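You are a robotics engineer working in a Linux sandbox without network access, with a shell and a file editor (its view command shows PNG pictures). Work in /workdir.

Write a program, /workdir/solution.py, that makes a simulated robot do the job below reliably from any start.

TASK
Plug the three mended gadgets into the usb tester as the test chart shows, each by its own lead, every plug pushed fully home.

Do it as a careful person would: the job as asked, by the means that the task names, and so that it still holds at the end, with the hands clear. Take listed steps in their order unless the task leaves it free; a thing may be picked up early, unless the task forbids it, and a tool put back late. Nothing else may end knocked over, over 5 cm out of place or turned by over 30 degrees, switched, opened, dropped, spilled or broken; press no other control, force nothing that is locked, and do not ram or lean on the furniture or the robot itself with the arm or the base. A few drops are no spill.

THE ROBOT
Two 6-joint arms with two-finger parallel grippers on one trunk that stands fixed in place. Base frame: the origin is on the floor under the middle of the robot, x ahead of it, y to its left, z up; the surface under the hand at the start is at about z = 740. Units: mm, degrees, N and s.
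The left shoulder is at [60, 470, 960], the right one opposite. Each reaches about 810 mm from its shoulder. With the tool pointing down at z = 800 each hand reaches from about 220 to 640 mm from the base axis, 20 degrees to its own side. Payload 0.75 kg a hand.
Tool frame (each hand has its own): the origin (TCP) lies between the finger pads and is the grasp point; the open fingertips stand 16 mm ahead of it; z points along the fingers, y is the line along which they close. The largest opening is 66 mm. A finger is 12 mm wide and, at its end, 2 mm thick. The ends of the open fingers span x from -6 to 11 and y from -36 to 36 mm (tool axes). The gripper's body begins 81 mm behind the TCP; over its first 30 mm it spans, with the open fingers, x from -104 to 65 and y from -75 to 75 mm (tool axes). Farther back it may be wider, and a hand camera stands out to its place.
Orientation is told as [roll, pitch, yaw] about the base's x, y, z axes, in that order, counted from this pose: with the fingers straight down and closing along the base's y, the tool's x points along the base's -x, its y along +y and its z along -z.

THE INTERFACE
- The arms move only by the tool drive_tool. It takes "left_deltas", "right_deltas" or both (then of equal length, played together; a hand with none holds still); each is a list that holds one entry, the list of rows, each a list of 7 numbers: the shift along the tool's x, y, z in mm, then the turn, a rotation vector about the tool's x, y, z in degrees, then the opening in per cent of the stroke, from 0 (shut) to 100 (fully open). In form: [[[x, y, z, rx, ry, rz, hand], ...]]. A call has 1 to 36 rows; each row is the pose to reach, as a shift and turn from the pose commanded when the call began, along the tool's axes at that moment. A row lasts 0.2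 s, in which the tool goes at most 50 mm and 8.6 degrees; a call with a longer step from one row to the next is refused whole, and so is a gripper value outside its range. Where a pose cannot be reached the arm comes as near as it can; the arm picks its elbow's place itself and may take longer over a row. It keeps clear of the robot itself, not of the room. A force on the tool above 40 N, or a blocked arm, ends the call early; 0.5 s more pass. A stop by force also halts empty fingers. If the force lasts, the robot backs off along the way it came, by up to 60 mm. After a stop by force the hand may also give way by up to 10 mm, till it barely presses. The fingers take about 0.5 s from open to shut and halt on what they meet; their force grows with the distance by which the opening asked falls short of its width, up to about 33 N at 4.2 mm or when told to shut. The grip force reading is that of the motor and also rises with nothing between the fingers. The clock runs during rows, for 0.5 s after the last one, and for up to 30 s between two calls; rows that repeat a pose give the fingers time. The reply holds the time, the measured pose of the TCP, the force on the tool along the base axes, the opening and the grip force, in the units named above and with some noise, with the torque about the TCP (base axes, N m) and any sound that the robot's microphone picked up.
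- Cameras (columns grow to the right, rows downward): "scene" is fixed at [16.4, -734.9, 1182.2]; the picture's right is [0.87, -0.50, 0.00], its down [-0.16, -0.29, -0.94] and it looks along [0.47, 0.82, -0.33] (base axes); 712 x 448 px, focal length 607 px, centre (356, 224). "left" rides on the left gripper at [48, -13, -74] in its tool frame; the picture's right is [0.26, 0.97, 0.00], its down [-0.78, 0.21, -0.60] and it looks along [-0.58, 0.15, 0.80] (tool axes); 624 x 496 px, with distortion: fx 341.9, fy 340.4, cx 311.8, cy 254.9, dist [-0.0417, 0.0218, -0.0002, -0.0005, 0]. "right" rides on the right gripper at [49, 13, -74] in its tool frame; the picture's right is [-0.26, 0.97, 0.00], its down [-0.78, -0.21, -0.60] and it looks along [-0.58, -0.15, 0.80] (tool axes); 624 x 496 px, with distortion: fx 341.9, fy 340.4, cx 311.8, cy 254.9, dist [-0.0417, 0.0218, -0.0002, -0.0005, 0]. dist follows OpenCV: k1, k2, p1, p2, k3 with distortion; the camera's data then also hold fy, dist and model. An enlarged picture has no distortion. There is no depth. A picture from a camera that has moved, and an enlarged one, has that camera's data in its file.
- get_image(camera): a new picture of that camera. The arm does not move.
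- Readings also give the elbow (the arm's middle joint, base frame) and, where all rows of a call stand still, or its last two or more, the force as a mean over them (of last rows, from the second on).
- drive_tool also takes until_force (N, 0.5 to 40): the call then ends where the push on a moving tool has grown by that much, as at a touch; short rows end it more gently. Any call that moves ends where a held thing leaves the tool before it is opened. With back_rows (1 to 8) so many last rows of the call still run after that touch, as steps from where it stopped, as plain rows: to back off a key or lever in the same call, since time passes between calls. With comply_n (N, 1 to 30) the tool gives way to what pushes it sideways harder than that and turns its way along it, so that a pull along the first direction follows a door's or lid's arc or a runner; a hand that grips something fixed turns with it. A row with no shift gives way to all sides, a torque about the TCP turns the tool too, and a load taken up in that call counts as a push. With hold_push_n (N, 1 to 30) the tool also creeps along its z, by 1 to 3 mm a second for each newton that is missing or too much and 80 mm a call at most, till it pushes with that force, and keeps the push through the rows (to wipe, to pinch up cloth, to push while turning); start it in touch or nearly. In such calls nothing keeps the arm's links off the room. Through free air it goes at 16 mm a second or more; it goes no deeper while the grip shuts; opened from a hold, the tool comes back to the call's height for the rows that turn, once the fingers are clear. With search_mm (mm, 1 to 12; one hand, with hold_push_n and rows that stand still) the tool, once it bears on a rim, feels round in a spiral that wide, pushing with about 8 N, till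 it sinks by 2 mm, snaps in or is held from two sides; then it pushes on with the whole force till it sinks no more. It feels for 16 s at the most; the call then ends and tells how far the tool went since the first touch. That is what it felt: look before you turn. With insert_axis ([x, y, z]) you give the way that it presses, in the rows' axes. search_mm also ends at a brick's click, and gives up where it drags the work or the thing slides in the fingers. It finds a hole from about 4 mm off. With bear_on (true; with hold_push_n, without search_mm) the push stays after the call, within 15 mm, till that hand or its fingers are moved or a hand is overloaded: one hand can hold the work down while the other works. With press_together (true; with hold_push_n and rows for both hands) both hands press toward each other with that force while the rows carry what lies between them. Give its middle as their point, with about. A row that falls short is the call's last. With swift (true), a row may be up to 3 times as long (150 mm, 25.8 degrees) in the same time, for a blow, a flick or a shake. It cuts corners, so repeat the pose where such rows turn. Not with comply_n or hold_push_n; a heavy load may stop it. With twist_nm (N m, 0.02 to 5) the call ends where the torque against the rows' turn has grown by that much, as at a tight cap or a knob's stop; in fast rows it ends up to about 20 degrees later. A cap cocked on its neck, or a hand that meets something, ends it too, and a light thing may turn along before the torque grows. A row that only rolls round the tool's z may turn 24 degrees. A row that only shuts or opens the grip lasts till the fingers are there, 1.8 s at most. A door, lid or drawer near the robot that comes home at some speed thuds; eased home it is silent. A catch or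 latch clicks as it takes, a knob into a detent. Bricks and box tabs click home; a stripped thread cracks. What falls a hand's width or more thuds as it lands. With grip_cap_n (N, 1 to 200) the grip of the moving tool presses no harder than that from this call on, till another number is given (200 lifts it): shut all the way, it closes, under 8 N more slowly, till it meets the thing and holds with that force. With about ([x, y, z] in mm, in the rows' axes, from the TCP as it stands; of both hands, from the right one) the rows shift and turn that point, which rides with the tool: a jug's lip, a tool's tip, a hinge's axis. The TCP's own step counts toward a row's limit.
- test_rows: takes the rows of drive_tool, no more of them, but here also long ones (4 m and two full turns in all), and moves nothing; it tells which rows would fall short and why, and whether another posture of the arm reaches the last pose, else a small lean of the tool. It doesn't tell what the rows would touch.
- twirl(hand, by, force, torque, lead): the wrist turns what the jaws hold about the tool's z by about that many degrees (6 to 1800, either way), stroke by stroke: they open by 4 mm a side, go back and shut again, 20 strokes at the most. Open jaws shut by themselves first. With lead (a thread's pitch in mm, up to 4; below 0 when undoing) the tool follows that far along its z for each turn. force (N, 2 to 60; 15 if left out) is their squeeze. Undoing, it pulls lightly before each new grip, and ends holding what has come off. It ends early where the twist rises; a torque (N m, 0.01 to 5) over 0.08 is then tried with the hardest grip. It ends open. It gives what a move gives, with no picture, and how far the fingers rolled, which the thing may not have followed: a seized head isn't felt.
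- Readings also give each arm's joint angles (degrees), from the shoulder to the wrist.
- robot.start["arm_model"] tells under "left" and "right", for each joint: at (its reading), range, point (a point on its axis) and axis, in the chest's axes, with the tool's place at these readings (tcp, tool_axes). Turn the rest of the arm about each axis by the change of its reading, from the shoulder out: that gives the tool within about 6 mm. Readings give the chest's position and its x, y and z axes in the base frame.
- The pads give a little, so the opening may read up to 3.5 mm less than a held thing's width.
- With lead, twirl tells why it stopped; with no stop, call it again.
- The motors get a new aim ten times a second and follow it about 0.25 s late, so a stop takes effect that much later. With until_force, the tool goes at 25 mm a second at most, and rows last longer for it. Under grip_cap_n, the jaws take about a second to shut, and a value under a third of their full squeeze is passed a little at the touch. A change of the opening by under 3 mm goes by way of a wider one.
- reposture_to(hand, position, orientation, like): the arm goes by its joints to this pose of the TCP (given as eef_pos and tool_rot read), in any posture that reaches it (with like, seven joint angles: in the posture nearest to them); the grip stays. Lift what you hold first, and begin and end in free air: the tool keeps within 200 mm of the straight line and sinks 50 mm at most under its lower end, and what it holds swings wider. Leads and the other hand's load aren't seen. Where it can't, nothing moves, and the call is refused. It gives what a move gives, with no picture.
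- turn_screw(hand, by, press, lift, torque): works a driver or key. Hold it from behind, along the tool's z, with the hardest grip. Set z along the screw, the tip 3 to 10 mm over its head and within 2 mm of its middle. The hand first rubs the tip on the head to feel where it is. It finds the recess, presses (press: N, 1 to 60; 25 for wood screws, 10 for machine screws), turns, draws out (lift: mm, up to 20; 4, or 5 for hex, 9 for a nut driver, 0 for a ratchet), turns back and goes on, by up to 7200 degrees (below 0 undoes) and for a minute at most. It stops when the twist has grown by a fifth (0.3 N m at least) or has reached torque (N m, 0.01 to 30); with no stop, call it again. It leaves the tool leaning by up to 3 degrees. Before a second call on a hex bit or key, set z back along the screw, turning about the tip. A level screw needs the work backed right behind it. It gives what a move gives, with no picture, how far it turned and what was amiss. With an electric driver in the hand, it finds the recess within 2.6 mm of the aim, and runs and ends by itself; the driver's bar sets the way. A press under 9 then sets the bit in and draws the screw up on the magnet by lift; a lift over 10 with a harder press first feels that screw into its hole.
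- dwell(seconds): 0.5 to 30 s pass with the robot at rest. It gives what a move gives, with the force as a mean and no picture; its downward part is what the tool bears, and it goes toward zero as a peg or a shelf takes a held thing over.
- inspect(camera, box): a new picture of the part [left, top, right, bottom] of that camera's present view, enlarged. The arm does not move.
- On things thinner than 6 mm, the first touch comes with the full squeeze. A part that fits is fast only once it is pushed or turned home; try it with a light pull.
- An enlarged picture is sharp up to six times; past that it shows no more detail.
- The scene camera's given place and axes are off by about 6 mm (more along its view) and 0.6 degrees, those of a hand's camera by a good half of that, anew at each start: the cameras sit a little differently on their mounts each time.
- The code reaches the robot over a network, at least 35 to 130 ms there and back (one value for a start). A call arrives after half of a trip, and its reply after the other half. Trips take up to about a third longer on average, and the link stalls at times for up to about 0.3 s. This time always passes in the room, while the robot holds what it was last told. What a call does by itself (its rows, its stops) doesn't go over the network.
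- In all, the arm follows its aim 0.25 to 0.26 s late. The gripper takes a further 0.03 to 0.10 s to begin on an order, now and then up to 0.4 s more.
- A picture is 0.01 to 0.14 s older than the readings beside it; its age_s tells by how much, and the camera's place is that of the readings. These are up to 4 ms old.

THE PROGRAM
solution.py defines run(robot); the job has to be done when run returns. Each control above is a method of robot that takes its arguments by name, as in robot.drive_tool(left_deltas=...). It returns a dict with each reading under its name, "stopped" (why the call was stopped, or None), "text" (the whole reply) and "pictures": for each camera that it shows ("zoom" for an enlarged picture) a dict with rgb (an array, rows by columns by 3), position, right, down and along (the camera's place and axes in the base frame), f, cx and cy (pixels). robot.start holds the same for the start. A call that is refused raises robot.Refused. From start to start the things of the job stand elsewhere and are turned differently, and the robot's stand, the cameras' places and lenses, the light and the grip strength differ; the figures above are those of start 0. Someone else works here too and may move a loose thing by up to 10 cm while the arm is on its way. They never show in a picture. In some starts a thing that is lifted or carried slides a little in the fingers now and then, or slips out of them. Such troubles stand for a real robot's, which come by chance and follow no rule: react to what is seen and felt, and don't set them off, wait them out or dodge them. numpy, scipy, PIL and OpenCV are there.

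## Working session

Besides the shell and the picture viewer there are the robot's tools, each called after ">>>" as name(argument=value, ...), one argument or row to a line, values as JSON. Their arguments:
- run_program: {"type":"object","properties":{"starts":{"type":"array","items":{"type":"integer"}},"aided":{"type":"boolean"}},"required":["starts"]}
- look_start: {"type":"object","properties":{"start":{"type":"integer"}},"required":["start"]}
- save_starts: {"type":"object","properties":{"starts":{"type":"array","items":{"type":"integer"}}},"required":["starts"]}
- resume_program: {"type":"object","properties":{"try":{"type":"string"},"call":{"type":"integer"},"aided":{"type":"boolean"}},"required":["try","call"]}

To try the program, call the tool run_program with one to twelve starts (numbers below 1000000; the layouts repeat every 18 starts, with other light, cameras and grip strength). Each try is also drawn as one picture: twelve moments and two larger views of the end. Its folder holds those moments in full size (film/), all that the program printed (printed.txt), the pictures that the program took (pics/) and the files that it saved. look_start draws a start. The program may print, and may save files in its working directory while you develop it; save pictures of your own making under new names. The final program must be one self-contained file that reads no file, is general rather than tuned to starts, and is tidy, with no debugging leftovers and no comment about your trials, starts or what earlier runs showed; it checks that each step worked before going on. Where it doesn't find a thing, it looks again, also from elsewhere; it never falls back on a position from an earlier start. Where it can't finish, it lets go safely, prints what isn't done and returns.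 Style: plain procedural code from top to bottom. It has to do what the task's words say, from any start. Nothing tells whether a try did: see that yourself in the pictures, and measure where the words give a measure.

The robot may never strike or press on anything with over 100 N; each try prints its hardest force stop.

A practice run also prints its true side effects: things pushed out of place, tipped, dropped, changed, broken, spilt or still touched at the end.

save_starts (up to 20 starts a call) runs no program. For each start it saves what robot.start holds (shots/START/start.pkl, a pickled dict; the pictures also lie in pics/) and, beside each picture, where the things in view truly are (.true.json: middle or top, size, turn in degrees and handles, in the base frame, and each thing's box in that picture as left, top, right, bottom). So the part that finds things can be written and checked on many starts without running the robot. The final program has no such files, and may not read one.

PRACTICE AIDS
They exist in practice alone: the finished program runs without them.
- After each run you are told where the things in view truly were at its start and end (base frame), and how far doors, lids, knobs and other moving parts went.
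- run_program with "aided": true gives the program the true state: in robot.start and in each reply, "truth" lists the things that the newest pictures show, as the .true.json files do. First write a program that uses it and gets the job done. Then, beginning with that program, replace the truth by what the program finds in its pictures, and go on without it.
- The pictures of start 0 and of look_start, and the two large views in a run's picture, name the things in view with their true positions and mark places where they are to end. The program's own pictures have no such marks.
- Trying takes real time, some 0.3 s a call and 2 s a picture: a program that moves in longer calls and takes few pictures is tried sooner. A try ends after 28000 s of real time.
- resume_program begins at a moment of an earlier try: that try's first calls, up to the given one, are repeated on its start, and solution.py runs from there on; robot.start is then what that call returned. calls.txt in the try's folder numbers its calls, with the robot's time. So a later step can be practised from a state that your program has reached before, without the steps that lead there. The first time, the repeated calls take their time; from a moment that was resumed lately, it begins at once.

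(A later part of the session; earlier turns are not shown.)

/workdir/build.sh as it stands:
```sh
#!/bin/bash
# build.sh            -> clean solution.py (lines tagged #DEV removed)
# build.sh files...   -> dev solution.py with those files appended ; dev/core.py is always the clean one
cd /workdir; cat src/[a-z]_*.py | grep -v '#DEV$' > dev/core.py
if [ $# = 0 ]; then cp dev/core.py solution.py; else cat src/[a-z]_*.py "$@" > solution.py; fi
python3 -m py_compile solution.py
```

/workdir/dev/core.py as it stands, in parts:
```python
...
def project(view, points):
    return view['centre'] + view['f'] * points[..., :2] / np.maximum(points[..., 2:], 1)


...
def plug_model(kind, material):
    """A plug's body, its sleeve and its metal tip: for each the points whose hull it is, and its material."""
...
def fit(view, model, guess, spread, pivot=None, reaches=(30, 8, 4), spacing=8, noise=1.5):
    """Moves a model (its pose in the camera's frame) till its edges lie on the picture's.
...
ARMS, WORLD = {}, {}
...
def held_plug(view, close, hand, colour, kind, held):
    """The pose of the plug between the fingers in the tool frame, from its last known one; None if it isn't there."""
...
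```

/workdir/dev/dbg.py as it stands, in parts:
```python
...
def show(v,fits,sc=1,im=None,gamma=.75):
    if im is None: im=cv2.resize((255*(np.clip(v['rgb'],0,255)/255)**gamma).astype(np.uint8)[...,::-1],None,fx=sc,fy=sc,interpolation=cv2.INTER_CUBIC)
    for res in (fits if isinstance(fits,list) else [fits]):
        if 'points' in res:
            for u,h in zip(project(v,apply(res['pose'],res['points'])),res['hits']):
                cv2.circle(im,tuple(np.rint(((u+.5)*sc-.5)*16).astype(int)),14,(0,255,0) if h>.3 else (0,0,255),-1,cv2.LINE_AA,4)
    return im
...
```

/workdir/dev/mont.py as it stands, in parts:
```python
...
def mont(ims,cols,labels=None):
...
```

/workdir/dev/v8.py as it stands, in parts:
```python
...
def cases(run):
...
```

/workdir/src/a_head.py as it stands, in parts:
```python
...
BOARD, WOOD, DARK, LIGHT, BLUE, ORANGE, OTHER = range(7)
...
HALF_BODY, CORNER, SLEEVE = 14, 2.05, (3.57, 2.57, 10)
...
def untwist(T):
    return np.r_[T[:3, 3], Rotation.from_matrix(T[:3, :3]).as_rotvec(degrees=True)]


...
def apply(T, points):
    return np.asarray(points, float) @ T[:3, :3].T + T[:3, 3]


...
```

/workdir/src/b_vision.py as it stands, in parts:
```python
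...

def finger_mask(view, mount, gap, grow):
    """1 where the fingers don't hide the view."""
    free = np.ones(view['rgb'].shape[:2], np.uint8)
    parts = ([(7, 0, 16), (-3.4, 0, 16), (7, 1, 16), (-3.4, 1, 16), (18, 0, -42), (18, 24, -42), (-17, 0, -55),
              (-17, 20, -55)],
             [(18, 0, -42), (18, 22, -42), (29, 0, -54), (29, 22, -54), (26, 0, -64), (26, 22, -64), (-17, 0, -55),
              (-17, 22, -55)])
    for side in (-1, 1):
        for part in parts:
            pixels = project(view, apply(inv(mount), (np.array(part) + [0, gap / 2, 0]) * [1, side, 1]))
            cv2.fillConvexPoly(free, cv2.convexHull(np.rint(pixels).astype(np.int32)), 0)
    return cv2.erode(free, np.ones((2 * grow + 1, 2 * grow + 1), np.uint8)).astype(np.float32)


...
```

View /workdir/v/a.png

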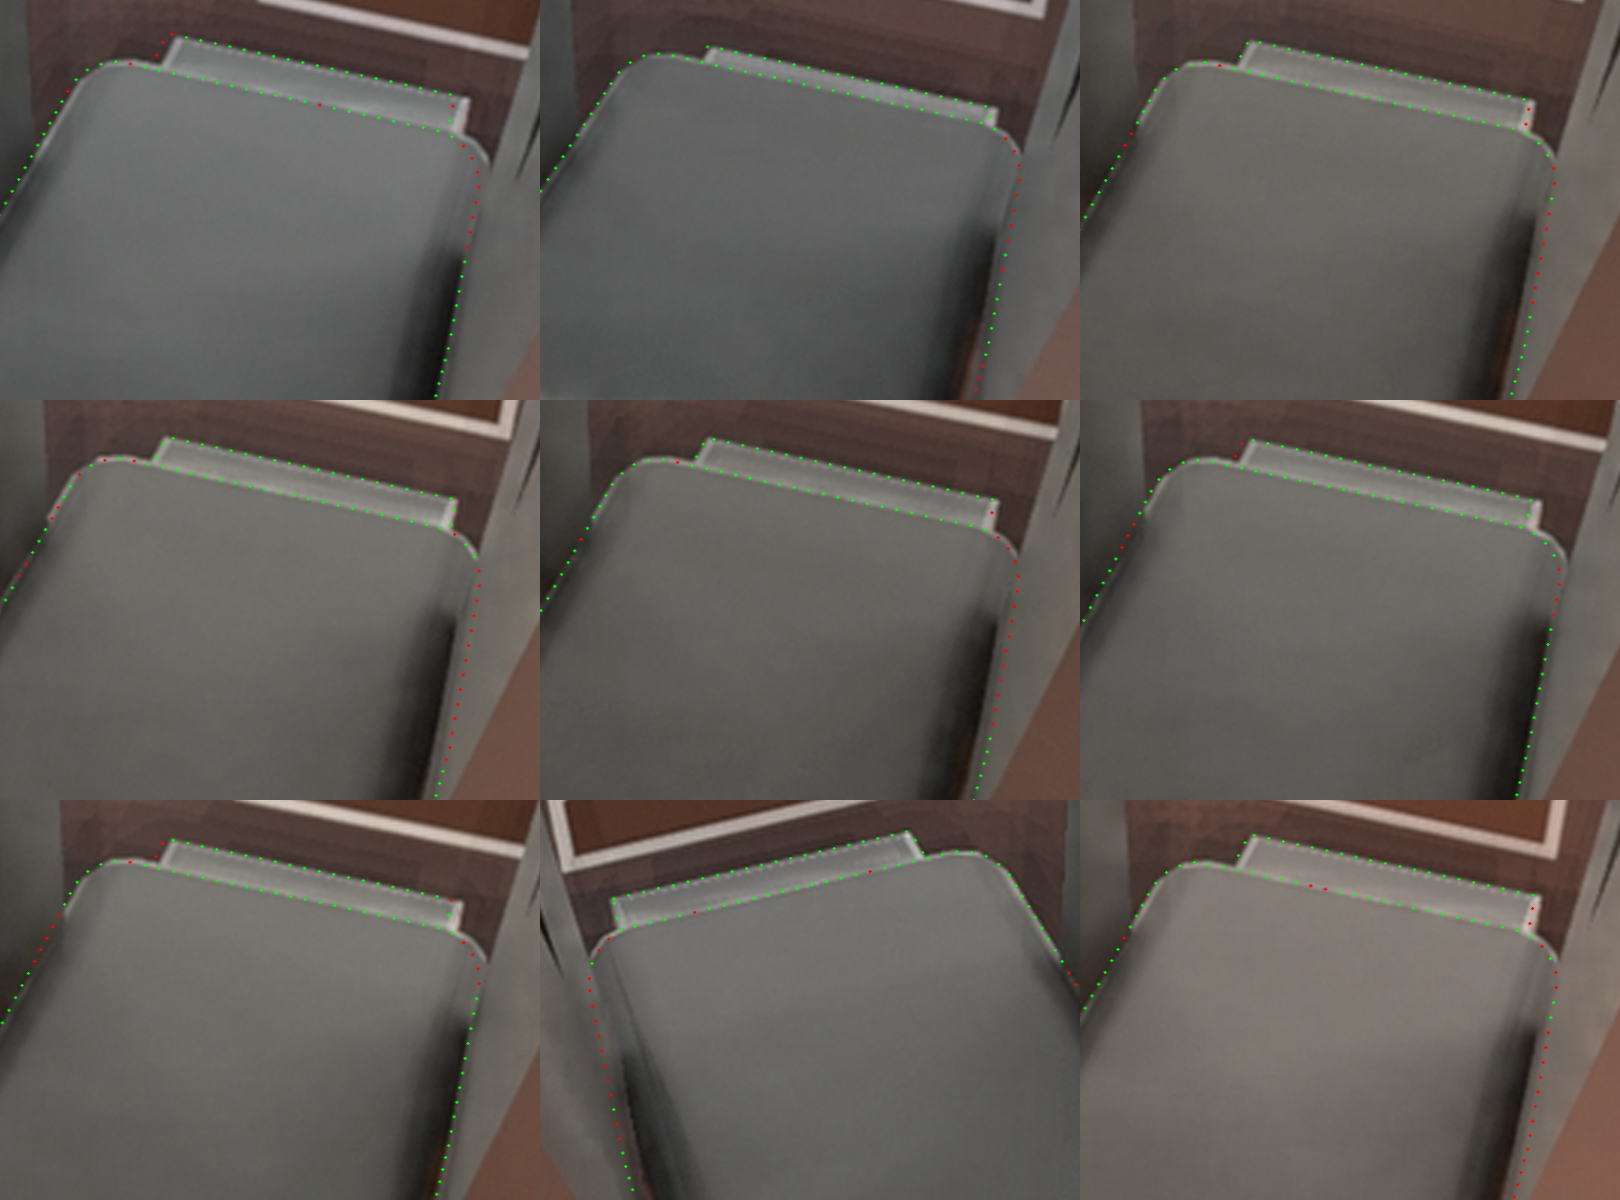

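```bash
cd /workdir && cat > dev/w2.py <<'E'
from v8 import *
def refine(c,kind,X,spread=[0.8,0.5,0.5,0.05,0.05,0.05],rad=11):
    nose=apply(X,[HALF_BODY+2,0,0]); free=np.zeros_like(c['free'])
    cv2.circle(free,np.rint(project(c,nose)).astype(int),int(rad*c['f']/nose[2]),1,-1)
    return fit(dict(c,free=free),plug_model(kind,OTHER),X,spread,reaches=(8,4),spacing=1.5)
if __name__=='__main__':
  ims=[]
  for run in sys.argv[2:]:
    for k in cases(run):
        if sys.argv[1] not in k['sock']+k['colour']: continue
        c=k['c']
        if k['z']<20: continue
        h=held_plug(k['v'],c,k['hand'],k['colour'],k['kind'],inv(k['G'])); f0=c['held']
        f=refine(c,k['kind'],f0['pose'])
        print(run,k['n'],k['hand'],k['sock'],untwist(k['G']@ARMS[k['hand']]['mount']@f0['pose']).round(1),round(f0['share'],2),untwist(inv(f0['pose'])@f['pose'])[:3].round(2),round(f['share'],2),f['doubt'][:3])
        u=np.rint(project(c,apply(f['pose'],[14,0,0]))*3).astype(int); im=np.pad(show(c,f,3),((400,400),(400,400),(0,0)))
        ims.append(im[u[1]+400-150:u[1]+400+150,u[0]+400-270:u[0]+400+270][::-1,::-1])
  cv2.imwrite('v/a.png',mont(ims[:12],3))
E
python3 dev/w2.py "" 009_start0 009_start2 009_start14 009_start5
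```

```text
009_start0 20 right zapper [ 0.7 -0.2 -1.   0.2 -4.7  0.1] 0.29 [ 0.28 -0.05 -0.16] 0.26 [0.4  0.07 0.22]
009_start0 49 left port B [ 0.6  0.6 -0.3  0.1 -3.   0.5] 0.29 [ 0.61  0.03 -0.35] 0.32 [0.27 0.04 0.15]
009_start0 63 left port B [-0.8  0.2  0.4 -0.2  3.4  0.3] 0.31 [ 0.05 -0.   -0.03] 0.34 [0.3  0.04 0.13]
009_start0 93 right battery [ 1.3 -0.  -0.1  0.4  0.4 -0.2] 0.3 [ 0.02  0.03 -0.01] 0.26 [0.47 0.09 0.22]
009_start0 122 right port C [-1.7 -0.5 -0.9 -1.2 -0.1 -0.2] 0.36 [ 0.58 -0.07 -0.19] 0.38 [0.21 0.04 0.08]
009_start0 155 left night light [-2.5 -0.1  1.1 -0.   0.6  0.2] 0.32 [ 0.02 -0.05  0.  ] 0.28 [0.39 0.07 0.2 ]
009_start0 204 left port A [-0.3 -0.   1.2 -0.   0.2 -0.3] 0.34 [ 0.58  0.15 -0.29] 0.33 [0.33 0.06 0.17]
009_start2 20 right zapper [-1.3 -0.4  0.  -0.  -0.2 -0.1] 0.31 [ 0.71 -0.06 -0.38] 0.3 [0.36 0.05 0.19]
009_start2 46 left port B [-1.6  0.3 -1.1 -0.  -0.5  0.7] 0.32 [-0.12  0.01  0.04] 0.31 [0.35 0.06 0.19]
009_start2 56 left port B [-1.4  0.3 -1.3 -0.  -0.1  0.4] 0.31 [-0.01  0.11 -0.01] 0.33 [0.34 0.05 0.18]
009_start2 67 left port B [-1.5  0.3 -1.2  0.  -0.1  0.5] 0.31 [ 0.03  0.06 -0.03] 0.32 [0.34 0.05 0.18]
009_start2 84 left port B [-1.2  0.5 -1.5  0.4  0.2  1.7] 0.34 [ 0.41  0.02 -0.22] 0.35 [0.32 0.04 0.17]
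009_start2 97 left port B [-1.2  0.5 -1.5  0.4 -0.1  1.6] 0.32 [ 0.57  0.02 -0.31] 0.36 [0.31 0.04 0.17]
009_start2 129 right port B [ 0.4 -0.3 -0.   0.   0.1  0.7] 0.31 [-0.07 -0.04  0.02] 0.33 [0.29 0.05 0.15]
009_start2 156 right battery [-1.4 -0.3  0.1  0.1 -0.2 -0.2] 0.32 [ 0.43 -0.03 -0.23] 0.27 [0.38 0.06 0.21]
009_start2 184 right port C [-1.8 -0.2  0.2  0.1  0.6  0.4] 0.34 [ 0.48 -0.09 -0.25] 0.32 [0.29 0.05 0.15]
009_start2 212 left night light [-2.7 -0.1 -0.1 -0.4 -0.1  0.1] 0.31 [ 0.73  0.05 -0.39] 0.29 [0.36 0.06 0.19]
009_start2 259 left port A [-0.5 -0.  -1.2 -0.   0.4 -0.6] 0.34 [ 0.11  0.04 -0.05] 0.32 [0.39 0.07 0.2 ]
009_start14 22 right zapper [ 0.  -0.2 -0.4  0.2 -0.3 -0.1] 0.3 [ 0.13 -0.01 -0.08] 0.26 [0.4  0.07 0.25]
009_start14 50 left port B [-2.   0.3 -1.2 -0.1 -1.1  0.8] 0.3 [ 0.32  0.05 -0.2 ] 0.33 [0.37 0.07 0.21]
009_start14 80 right battery [-0.3 -0.1  0.3  0.2  0.3 -0.3] 0.32 [ 0.28 -0.04 -0.14] 0.27 [0.45 0.08 0.23]
009_start14 107 left port C [-1.2  0.1 -1.4 -0.3 -0.3  0.2] 0.35 [-0.14 -0.05  0.08] 0.32 [0.38 0.07 0.21]
009_start14 134 left night light [-3.7 -0.  -0.4 -0.2 -0.   0.1] 0.35 [ 0.76  0.11 -0.43] 0.31 [0.38 0.07 0.21]
009_start14 165 left port A [-1.7 -0.2 -0.6 -1.   0.7 -0.2] 0.33 [-0.13 -0.02  0.06] 0.33 [0.35 0.06 0.19]
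009_start5 22 right zapper [-0.4 -0.1  0.9  0.5  0.  -0.2] 0.29 [ 0.03  0.12 -0.02] 0.26 [0.38 0.05 0.19]
009_start5 64 right port B [-0.  -0.2  0.5  0.   0.1 -0.2] 0.32 [ 0.44 -0.05 -0.19] 0.38 [0.35 0.05 0.15]
009_start5 96 right battery [ 1.  -0.1  1.1  0.2  0.9 -0.4] 0.34 [ 0.09  0.04 -0.04] 0.28 [0.45 0.08 0.23]
009_start5 125 right port C [-2.7 -0.   0.2  0.4 -0.  -0.2] 0.37 [ 1.04 -0.2  -0.57] 0.36 [0.31 0.05 0.17]
009_start5 156 left night light [-0.7 -0.   0.8 -0.3  0.5  0.3] 0.32 [ 0.75  0.1  -0.38] 0.28 [0.36 0.05 0.18]
009_start5 169 left night light [-0.6 -0.   0.8 -0.2 -1.3  0. ] 0.32 [ 0.69  0.12 -0.37] 0.26 [0.36 0.05 0.19]
009_start5 211 left port A [ 0.5  0.  -0.  -0.2  0.  -0.2] 0.31 [ 0.03  0.03 -0.02] 0.31 [0.24 0.04 0.09]
```

View /workdir/v/a.png

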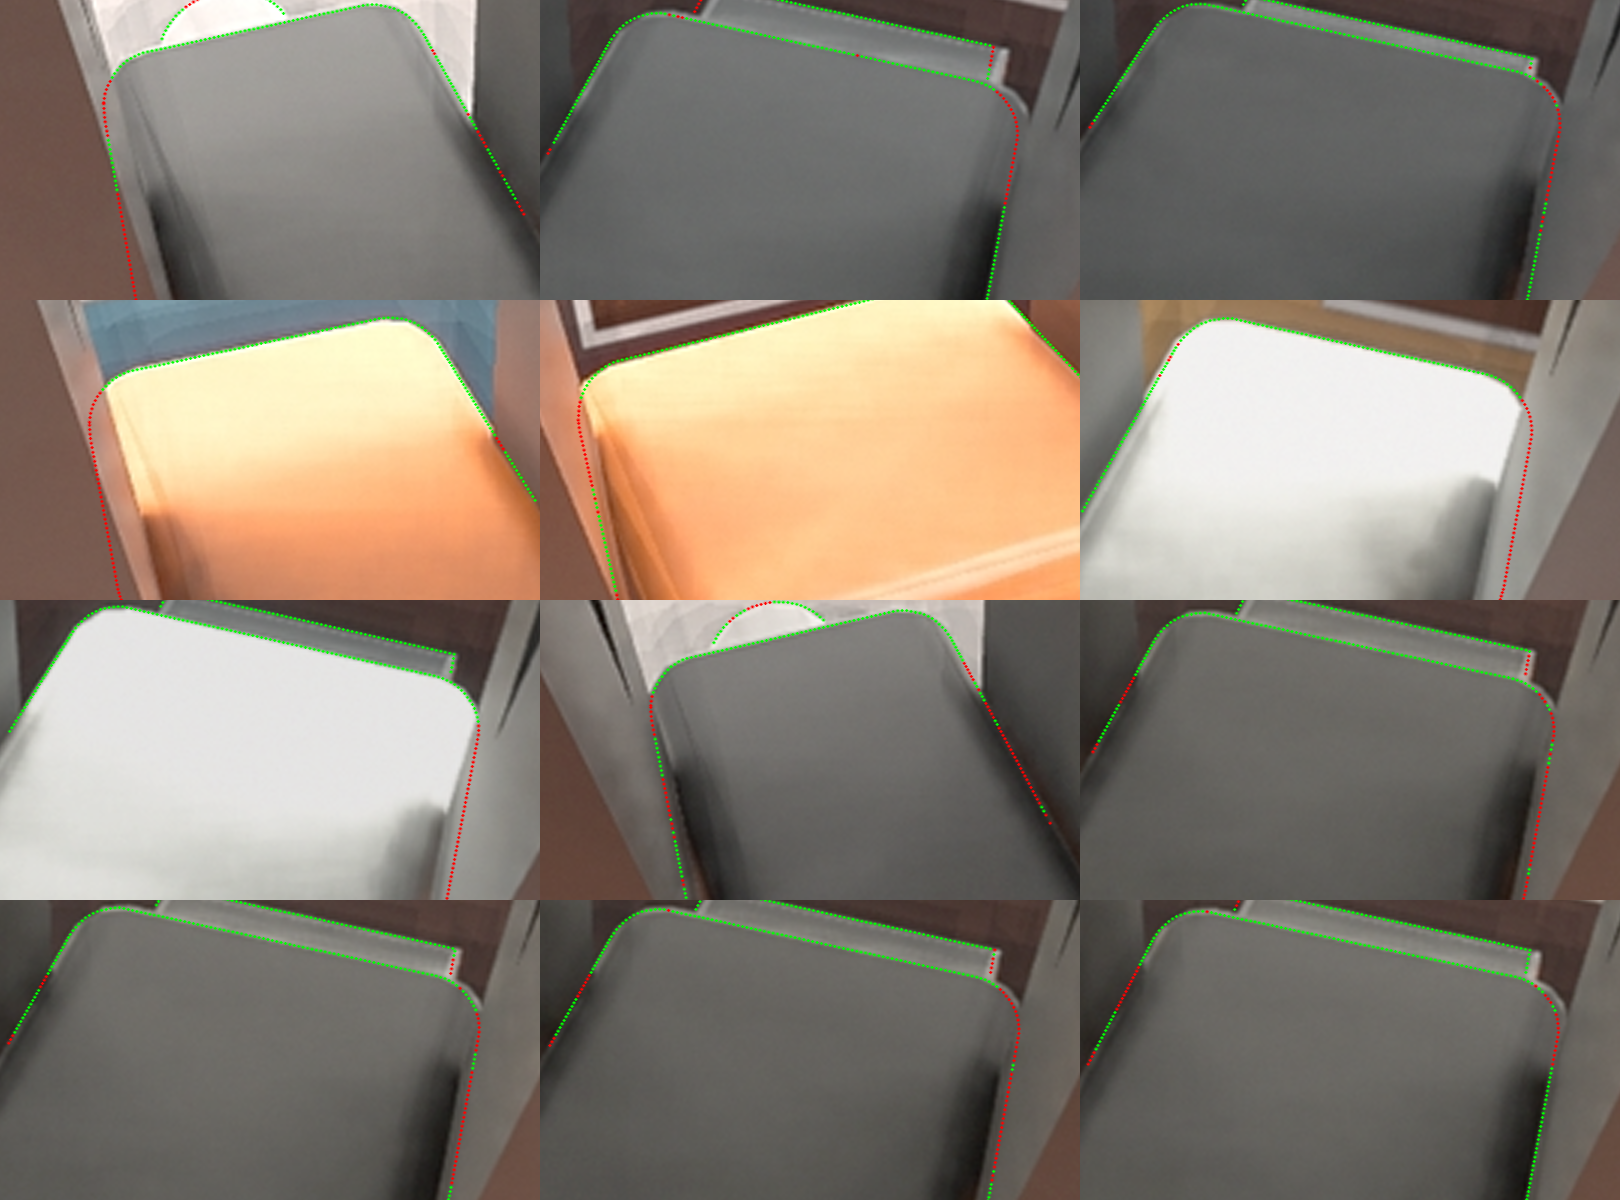

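```bash
cd /workdir && python3 - <<'E'
import re
p='src/b_vision.py'; s=open(p).read()
s=s.replace('''def finger_mask(view, mount, gap, grow):
    """1 where the fingers don't hide the view."""''','''def finger_mask(view, mount, gap, grow, sides=(-1, 1)):
    """1 where the fingers on these sides of the tool don't hide the view."""''')
s=s.replace('''    for side in (-1, 1):
        for part in parts:''','''    for side in sides:
        for part in parts:''')
open(p,'w').write(s)
E
./build.sh dev/hook.py
cat > dev/w3.py <<'E'
from v8 import *
ims=[]
for run in sys.argv[2:]:
    for k in cases(run):
        if sys.argv[1] not in k['sock']+k['colour']: continue
        c=k['c']; arm=ARMS[k['hand']]
        h=held_plug(k['v'],c,k['hand'],k['colour'],k['kind'],inv(k['G'])); f0=c['held']
        c['free']=finger_mask(c,arm['mount'],arm['gap'],5,[np.sign(arm['mount'][1,3])])
        h=held_plug(k['v'],c,k['hand'],k['colour'],k['kind'],inv(k['G'])); f=c['held']
        print(run,k['n'],k['hand'],k['sock'],round(k['z']),untwist(k['G']@arm['mount']@f['pose']).round(1),round(f0['share'],2),untwist(inv(f0['pose'])@f['pose']).round(1),round(f['share'],2),f['doubt'][:3])
        c['rgb']=c['rgb']*(0.6+0.4*c['free'][...,None])
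        u=np.rint(project(c,f['pose'][:3,3])).astype(int); im=np.pad(show(c,f),((200,200),(200,200),(0,0)))
        if k['z']>20: ims.append(im[u[1]+60:u[1]+400,u[0]+50:u[0]+350][::-1,::-1])
cv2.imwrite('v/a.png',mont(ims[:15],5))
E
python3 dev/w3.py "" 009_start0 009_start2 009_start14 009_start5
```

```text
009_start0 15 right zapper 6 [ 1.4 -0.3 -1.2 -0.1 -1.5  0.7] 0.25 [-0.1  0.1  0.1  0.2 -0.6  0.3] 0.31 [0.27 0.07 0.18]
009_start0 20 right zapper 34 [ 0.8 -0.2 -1.1  0.2 -4.8  0.2] 0.29 [ 0.   0.  -0.  -0.  -0.   0.1] 0.34 [0.23 0.07 0.18]
009_start0 43 left port B 5 [ 0.9  0.4 -0.6 -0.2 -3.1 -0.8] 0.32 [ 0.2  0.1 -0.1  0.1 -0.1  0. ] 0.34 [0.18 0.05 0.13]
009_start0 49 left port B 35 [-0.6  0.2  0.5 -0.1 -1.9  0.3] 0.29 [-1.1 -0.4  0.9 -0.2  1.  -0.2] 0.34 [0.2  0.06 0.14]
009_start0 63 left port B 34 [-0.7  0.2  0.3 -0.1  3.4  0.4] 0.3 [ 0.2  0.1 -0.1  0.1 -0.1  0.1] 0.33 [0.21 0.06 0.15]
009_start0 87 right battery 6 [ 1.5 -0.1 -0.3  0.4  0.   0. ] 0.3 [ 0.3 -0.1 -0.2 -0.2  0.1 -0.1] 0.34 [0.26 0.07 0.17]
009_start0 93 right battery 33 [ 1.2 -0.  -0.   0.3  0.7 -0.3] 0.3 [-0.  -0.   0.  -0.1  0.1 -0. ] 0.36 [0.25 0.07 0.16]
009_start0 117 right port C 6 [-1.2 -0.3 -0.6 -0.8 -0.6  0.1] 0.27 [-0.3  0.2  0.2 -0.   0.2  0.6] 0.33 [0.21 0.06 0.09]
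009_start0 122 right port C 33 [-2.5 -0.3 -0.6 -0.7  0.1  0.1] 0.35 [ 0.1 -0.  -0.   0.3 -0.3  0.1] 0.39 [0.19 0.05 0.08]
009_start0 149 left night light 4 [-2.5 -0.1  1.1 -0.3  0.6 -0. ] 0.34 [ 0.1  0.  -0.1 -0.1 -0.1 -0. ] 0.38 [0.17 0.05 0.12]
009_start0 155 left night light 34 [-2.5 -0.1  1.1 -0.   0.7  0.2] 0.32 [ 0.  0. -0.  0.  0.  0.] 0.36 [0.18 0.05 0.13]
009_start0 181 right port A 6 [ 0.6 -0.  -0.4  0.  -0.1  0.2] 0.3 [-0.  0.  0.  0.  0.  0.] 0.34 [0.2  0.06 0.14]
009_start0 199 left port A 4 [-0.2 -0.1  1.3 -0.1  0.1 -0.2] 0.34 [-0.  -0.   0.  -0.1  0.  -0. ] 0.38 [0.15 0.04 0.11]
009_start0 204 left port A 31 [-0.3 -0.   1.2 -0.   0.2 -0.3] 0.34 [-0. -0.  0. -0.  0. -0.] 0.36 [0.19 0.06 0.14]
009_start2 15 right zapper 5 [-0.7 -0.3 -0.4 -0.2 -1.5  1. ] 0.27 [ 1.2  0.  -0.8 -0.4 -1.6  0.5] 0.29 [0.21 0.06 0.16]
009_start2 20 right zapper 33 [-1.5 -0.3  0.2  0.2 -0.1  0.2] 0.32 [-0.2  0.1  0.2  0.2  0.1  0.2] 0.34 [0.23 0.06 0.17]
009_start2 41 left port B 6 [ 0.7  0.8 -2.8 -0.2 -2.1 -0.1] 0.34 [ 1.   0.3 -0.8 -0.  -0.9 -0. ] 0.35 [0.26 0.06 0.2 ]
009_start2 46 left port B 34 [-1.5  0.3 -1.2  0.  -0.5  0.7] 0.32 [ 0.1  0.  -0.1  0.1 -0.   0.1] 0.34 [0.25 0.07 0.18]
009_start2 56 left port B 37 [-1.3  0.3 -1.3  0.1 -0.1  0.5] 0.31 [ 0.1  0.1 -0.1  0.1 -0.   0.2] 0.33 [0.25 0.07 0.18]
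009_start2 67 left port B 35 [-1.5  0.3 -1.2  0.1 -0.1  0.6] 0.31 [ 0.2  0.1 -0.1  0.1 -0.1  0.1] 0.33 [0.25 0.06 0.18]
009_start2 84 left port B 36 [-1.6  0.3 -1.2  0.2  0.4  1.5] 0.34 [-0.4 -0.1  0.3 -0.2  0.2 -0.2] 0.34 [0.24 0.06 0.17]
009_start2 97 left port B 35 [-1.7  0.3 -1.1  0.2  0.2  1.3] 0.32 [-0.6 -0.2  0.5 -0.2  0.4 -0.3] 0.33 [0.24 0.06 0.17]
009_start2 123 right port B 5 [ 0.6 -0.3 -0.2 -0.1  0.1  1.1] 0.3 [-0.1  0.   0.1 -0.   0.1  0. ] 0.33 [0.21 0.06 0.15]
009_start2 129 right port B 34 [ 0.5 -0.4 -0.1  0.   0.   0.7] 0.31 [ 0.1 -0.  -0.   0.  -0.  -0. ] 0.34 [0.21 0.06 0.15]
009_start2 151 right battery 5 [-2.1 -0.2  0.6  0.2  0.2  0.3] 0.31 [-0.1  0.   0.1  0.1  0.   0.1] 0.34 [0.2  0.05 0.14]
009_start2 156 right battery 32 [-1.5 -0.3  0.2  0.1 -0.1 -0.1] 0.32 [-0.1  0.   0.1 -0.   0.1  0. ] 0.36 [0.24 0.07 0.18]
009_start2 178 right port C 5 [-1.7 -0.2  0.4  0.3  0.6  0.4] 0.36 [-0.2  0.1  0.1  0.1  0.1  0.1] 0.38 [0.16 0.04 0.12]
009_start2 184 right port C 34 [-1.8 -0.2  0.2  0.2  0.5  0.4] 0.35 [-0.1  0.   0.1  0.1  0.1  0. ] 0.38 [0.18 0.05 0.14]
009_start2 206 left night light 6 [-2.7 -0.  -0.2 -0.5 -0.2 -0.4] 0.37 [ 0.  -0.  -0.   0.1  0.  -0. ] 0.4 [0.24 0.06 0.16]
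009_start2 212 left night light 34 [-2.6 -0.1 -0.2 -0.2 -0.  -0.1] 0.32 [ 0.1 -0.  -0.1  0.1  0.  -0.1] 0.35 [0.25 0.06 0.17]
009_start2 239 right port A 6 [-0.9 -0.2  0.3 -0.6  0.2  0.1] 0.33 [-0.1  0.   0.1  0.1  0.   0.1] 0.34 [0.17 0.05 0.14]
009_start2 254 left port A 7 [-0.2 -0.  -1.1 -0.1  0.2 -0.4] 0.31 [ 0.  0. -0. -0. -0.  0.] 0.35 [0.23 0.06 0.17]
009_start2 259 left port A 33 [-0.5 -0.  -1.2 -0.   0.4 -0.6] 0.34 [-0. -0.  0.  0.  0. -0.] 0.37 [0.22 0.06 0.16]
009_start14 16 right zapper 6 [-0.  -0.1 -0.3  0.2 -0.7  0.2] 0.28 [-0.1  0.1  0.2  0.1 -0.3  0.2] 0.31 [0.27 0.08 0.22]
009_start14 22 right zapper 35 [ 0.  -0.2 -0.4  0.2 -0.4 -0. ] 0.3 [ 0.   0.   0.   0.  -0.1  0.1] 0.34 [0.28 0.08 0.24]
009_start14 44 left port B 6 [-0.5  0.6 -2.3 -0.4 -2.   0.2] 0.33 [-0.2 -0.3  0.1 -0.3  0.2 -0.8] 0.32 [0.22 0.06 0.17]
009_start14 50 left port B 36 [-2.1  0.3 -1.2  0.  -1.1  0.8] 0.3 [-0.   0.   0.   0.1  0.   0. ] 0.33 [0.22 0.07 0.2 ]
009_start14 75 right battery 5 [-0.5 -0.1  0.4  0.2  0.1  0.2] 0.32 [-0.  0.  0. -0.  0.  0.] 0.36 [0.26 0.07 0.18]
009_start14 80 right battery 32 [-0.4 -0.1  0.4  0.2  0.4 -0.3] 0.32 [-0.2  0.   0.1 -0.   0.2 -0. ] 0.37 [0.29 0.07 0.2 ]
009_start14 101 left port C 7 [-1.6  0.  -1.2 -0.3  0.  -0.1] 0.34 [-0.  -0.   0.  -0.   0.1  0. ] 0.38 [0.19 0.05 0.14]
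009_start14 107 left port C 35 [-1.3  0.1 -1.3 -0.4 -0.2  0.2] 0.34 [ 0.4  0.1 -0.3 -0.2 -0.5 -0.1] 0.38 [0.21 0.06 0.16]
009_start14 129 left night light 6 [-3.8 -0.  -0.3 -0.3  0.1 -0. ] 0.37 [-0. -0.  0.  0.  0. -0.] 0.4 [0.2  0.06 0.14]
009_start14 134 left night light 34 [-3.8 -0.1 -0.3 -0.1  0.2  0.1] 0.35 [-0.  -0.   0.   0.1  0.1 -0. ] 0.38 [0.22 0.06 0.17]
009_start14 160 left port A 7 [-1.5 -0.2 -0.5 -0.8  0.8  0.3] 0.3 [-0.  -0.   0.   0.2  0.1  0. ] 0.34 [0.2  0.06 0.15]
009_start14 165 left port A 33 [-1.8 -0.2 -0.6 -0.7  1.  -0.2] 0.33 [-0.1 -0.   0.1  0.3  0.2  0. ] 0.36 [0.21 0.06 0.16]
009_start5 16 right zapper 5 [ 0.7 -0.1  0.2 -0.1 -1.6  0.5] 0.28 [ 1.8 -0.2 -1.1 -0.4 -1.8  0.4] 0.31 [0.3  0.08 0.21]
009_start5 22 right zapper 32 [-0.4 -0.1  0.8  0.3 -0.  -0.4] 0.29 [ 0.  -0.1 -0.  -0.2 -0.  -0.2] 0.32 [0.29 0.08 0.2 ]
009_start5 42 left port B 6 [-0.4  0.2 -1.   0.3 -1.8  0.1] 0.36 [-0.1 -0.1  0.5  0.2  3.2  0.2] 0.38 [0.09 0.04 0.2 ]
009_start5 58 right port B 4 [ 0.5 -0.   0.7  0.1 -0.1 -0.1] 0.33 [-0.5  0.1  0.3 -0.   0.4  0.1] 0.36 [0.3  0.07 0.18]
009_start5 64 right port B 34 [-0.2 -0.1  0.6  0.   0.1 -0.2] 0.32 [-0.1  0.   0.1  0.   0.1  0. ] 0.34 [0.29 0.07 0.16]
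009_start5 91 right battery 4 [0.3 0.  1.4 0.4 1.2 0.2] 0.31 [-0.  -0.  -0.  -0.1  0.1 -0. ] 0.34 [0.3  0.07 0.2 ]
009_start5 96 right battery 31 [ 0.8 -0.1  1.2  0.2  1.1 -0.4] 0.34 [-0.2  0.   0.1  0.   0.3  0. ] 0.38 [0.3  0.07 0.21]
009_start5 119 right port C 5 [-2.3  0.1  0.3  0.3 -0.  -0.4] 0.36 [-0.1  0.1  0.  -0.1  0.1  0.2] 0.38 [0.21 0.06 0.15]
009_start5 125 right port C 33 [-2.7  0.   0.3  0.4  0.  -0.2] 0.37 [-0.1  0.   0.   0.   0.   0. ] 0.4 [0.21 0.06 0.16]
009_start5 151 left night light 4 [-0.8 -0.   0.9 -0.3  0.6  0. ] 0.35 [ 0. -0.  0.  0. -0. -0.] 0.39 [0.22 0.05 0.15]
009_start5 156 left night light 32 [-0.6 -0.   0.7 -0.2  0.5  0.2] 0.31 [ 0.1 -0.  -0.   0.  -0.  -0. ] 0.35 [0.23 0.06 0.15]
009_start5 169 left night light 34 [-0.6 -0.   0.8 -0.2 -1.3 -0. ] 0.32 [-0. -0.  0.  0. -0. -0.] 0.34 [0.21 0.05 0.14]
009_start5 191 right port A 5 [-0.9  0.1  0.9  0.1  0.3 -0.2] 0.31 [-0.1  0.   0.1  0.   0.   0. ] 0.34 [0.24 0.06 0.18]
009_start5 206 left port A 5 [ 0.6 -0.   0.4 -0.1  0.3  0.3] 0.32 [-0. -0.  0.  0. -0. -0.] 0.35 [0.23 0.05 0.11]
009_start5 211 left port A 32 [ 0.5  0.  -0.  -0.2 -0.  -0.2] 0.31 [ 0. -0.  0. -0. -0. -0.] 0.34 [0.23 0.06 0.11]
```

View /workdir/v/a.png

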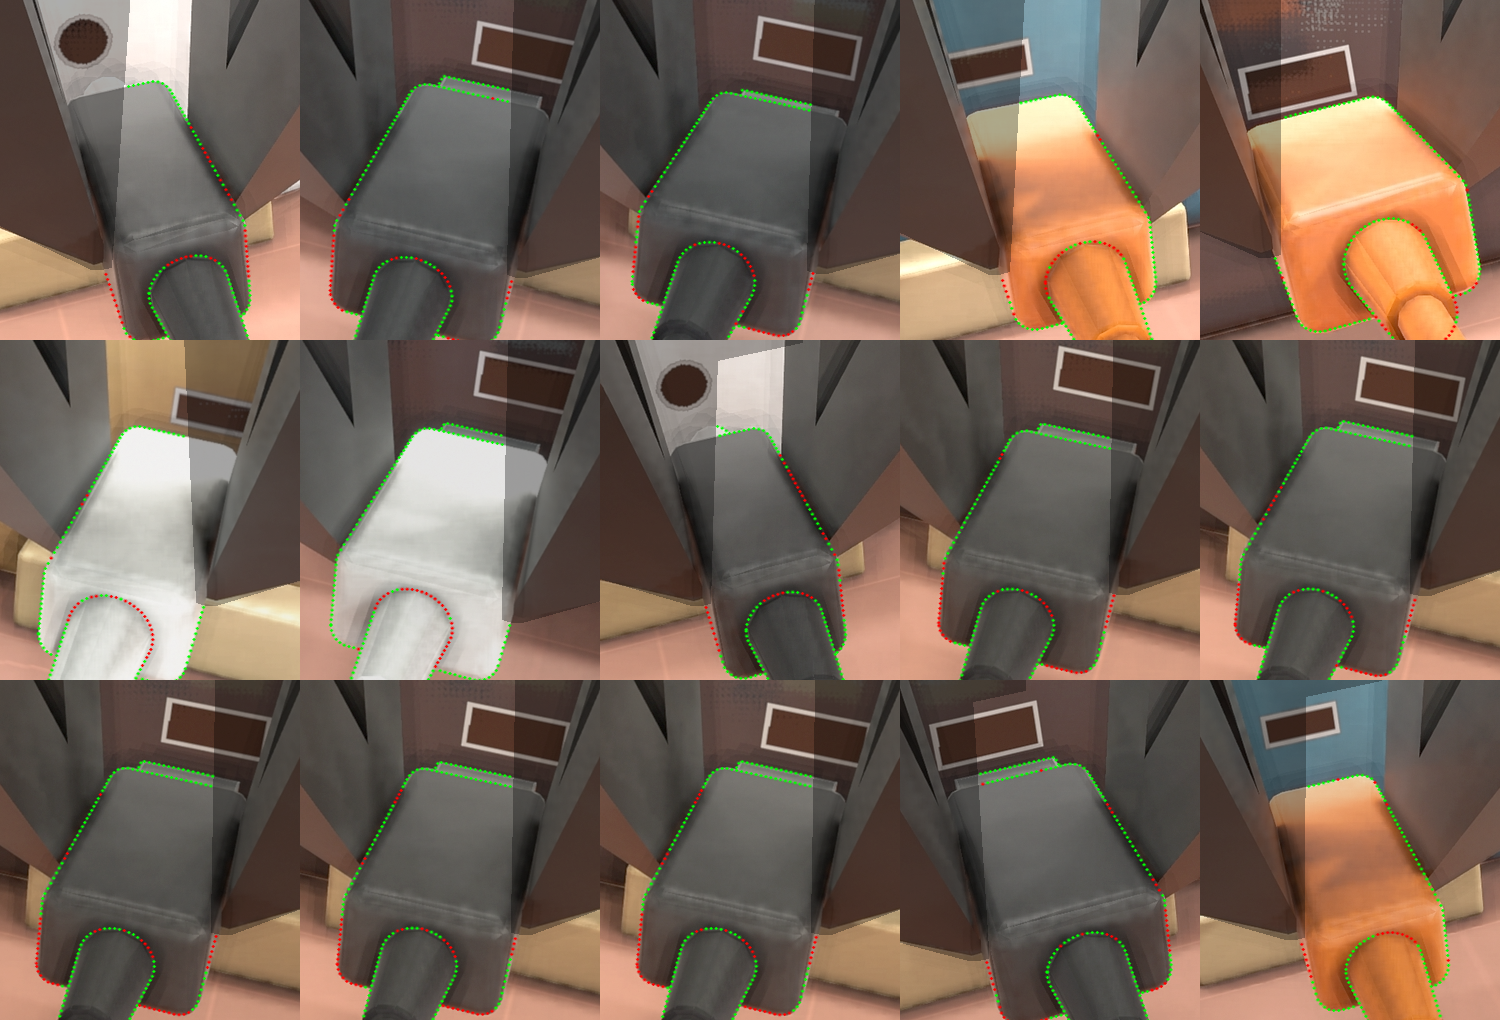

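```bash
cd /workdir && python3 - <<'E'
p='src/b_vision.py'; s=open(p).read()
s=s.replace('''def finger_mask(view, mount, gap, grow, sides=(-1, 1)):
    """1 where the fingers on these sides of the tool don't hide the view."""''','''def finger_mask(view, mount, gap, grow):
    """1 where the fingers don't hide the view."""''')
s=s.replace('''    for side in sides:
        for part in parts:''','''    for side in (-1, 1):
        for part in parts:''')
open(p,'w').write(s)
E
./build.sh dev/hook.py
cat > dev/w3.py <<'E'
from v8 import *
ims=[]
for run in sys.argv[2:]:
    for k in cases(run):
        if sys.argv[1] not in k['sock']+k['colour']: continue
        c=k['c']; arm=ARMS[k['hand']]
        h=held_plug(k['v'],c,k['hand'],k['colour'],k['kind'],inv(k['G'])); f0=c['held']
        c['log']=cv2.GaussianBlur(c['rgb']/70,(0,0),0.7)
        h=held_plug(k['v'],c,k['hand'],k['colour'],k['kind'],inv(k['G'])); f=c['held']
        print(run[4:],k['n'],k['hand'][0],k['sock'][:7],round(k['z']),untwist(k['G']@arm['mount']@f['pose']).round(1),round(f0['share'],2),untwist(inv(f0['pose'])@f['pose']).round(1),round(f['share'],2))
        u=np.rint(project(c,f['pose'][:3,3])).astype(int); im=np.pad(show(c,f),((200,200),(200,200),(0,0)))
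        if k['z']>20: ims.append(cv2.resize(im[u[1]+40:u[1]+380,u[0]+50:u[0]+350][::-1,::-1],None,fx=1.7,fy=1.7))
cv2.imwrite('v/a.png',mont(ims[:6],3))
E
python3 dev/w3.py "black" 009_start0 009_start2 009_start14 009_start5
```

```text
start0 15 r zapper 6 [ 1.4 -0.3 -1.2 -0.3 -0.8  0.4] 0.25 [-0.1  0.   0.1  0.   0.1 -0. ] 0.26
start0 20 r zapper 34 [ 0.7 -0.2 -1.   0.2 -4.7  0.1] 0.29 [-0.1  0.   0.1 -0.   0.1 -0. ] 0.3
start0 43 l port B 5 [ 0.7  0.4 -0.4 -0.3 -2.9 -0.8] 0.32 [-0.  -0.   0.   0.   0.1  0. ] 0.31
start0 49 l port B 35 [-0.7  0.2  0.6 -0.2 -1.9  0.3] 0.29 [-1.2 -0.4  1.  -0.3  1.1 -0.2] 0.31
start0 63 l port B 34 [-0.9  0.1  0.5 -0.2  3.5  0.3] 0.3 [-0.1 -0.   0.  -0.   0.   0. ] 0.31
start2 15 r zapper 5 [-1.9 -0.3  0.4  0.1  0.1  0.5] 0.27 [ 0.  0. -0. -0. -0.  0.] 0.27
start2 20 r zapper 33 [-1.4 -0.4  0.1 -0.  -0.2 -0.1] 0.31 [-0.1  0.   0.1  0.   0.   0. ] 0.32
start2 41 l port B 6 [-0.3  0.5 -2.  -0.2 -1.2 -0.1] 0.33 [ 0.  0. -0. -0. -0.  0.] 0.33
start2 46 l port B 34 [-1.9  0.2 -0.9 -0.1 -0.3  0.7] 0.3 [-1.9 -0.5  1.4 -0.2  1.4 -0.2] 0.32
start2 56 l port B 37 [-1.8  0.2 -1.  -0.   0.1  0.5] 0.31 [-0.4  0.   0.3 -0.   0.2  0.3] 0.32
start2 67 l port B 35 [-1.8  0.3 -1.  -0.   0.1  0.5] 0.31 [-0.3 -0.   0.2 -0.   0.2  0.1] 0.31
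start2 84 l port B 36 [-1.4  0.5 -1.3  0.3  0.3  1.7] 0.34 [-0.2 -0.   0.1 -0.   0.1  0. ] 0.34
start2 97 l port B 35 [-1.3  0.5 -1.4  0.3 -0.1  1.6] 0.33 [-0.2 -0.   0.1 -0.1  0.   0. ] 0.33
start2 123 r port B 5 [ 0.7 -0.3 -0.2 -0.1 -0.   1. ] 0.3 [-1.   0.5  0.7  0.3  0.4  1.2] 0.3
start2 129 r port B 34 [ 0.3 -0.3  0.   0.   0.1  0.7] 0.31 [-0.1  0.   0.1  0.   0.   0. ] 0.3
start14 16 r zapper 6 [-0.2 -0.2 -0.2  0.1 -0.2  0.1] 0.28 [-0.3  0.   0.2 -0.   0.2  0. ] 0.29
start14 22 r zapper 35 [-0.1 -0.2 -0.4  0.2 -0.3 -0.1] 0.3 [-0.1  0.   0.1 -0.   0.  -0. ] 0.31
start14 44 l port B 6 [-0.5  0.8 -2.3 -0.1 -2.1  1. ] 0.33 [-0.1 -0.   0.1 -0.   0.1 -0. ] 0.32
start14 50 l port B 36 [-2.2  0.3 -1.1 -0.1 -1.   0.9] 0.3 [-0.1 -0.   0.1  0.   0.1  0. ] 0.31
start5 16 r zapper 5 [-0.9  0.   1.2  0.3  0.2  0.3] 0.29 [ 0.1 -0.  -0.1 -0.1 -0.1  0.1] 0.3
start5 22 r zapper 32 [-0.5 -0.   0.9  0.5  0.  -0.2] 0.29 [-0.1  0.   0.1 -0.   0.  -0. ] 0.29
start5 42 l port B 6 [-0.4  0.4 -1.4 -0.1 -8.2 -0.4] 0.36 [-0.1  0.   0.1 -0.2 -3.2 -0.2] 0.36
start5 58 r port B 4 [ 0.8 -0.1  0.5  0.1 -0.2 -0.2] 0.33 [-0.3  0.   0.2 -0.   0.2 -0. ] 0.33
start5 64 r port B 34 [-0.  -0.2  0.5  0.   0.1 -0.2] 0.32 [-0.  0.  0.  0. -0.  0.] 0.32
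```

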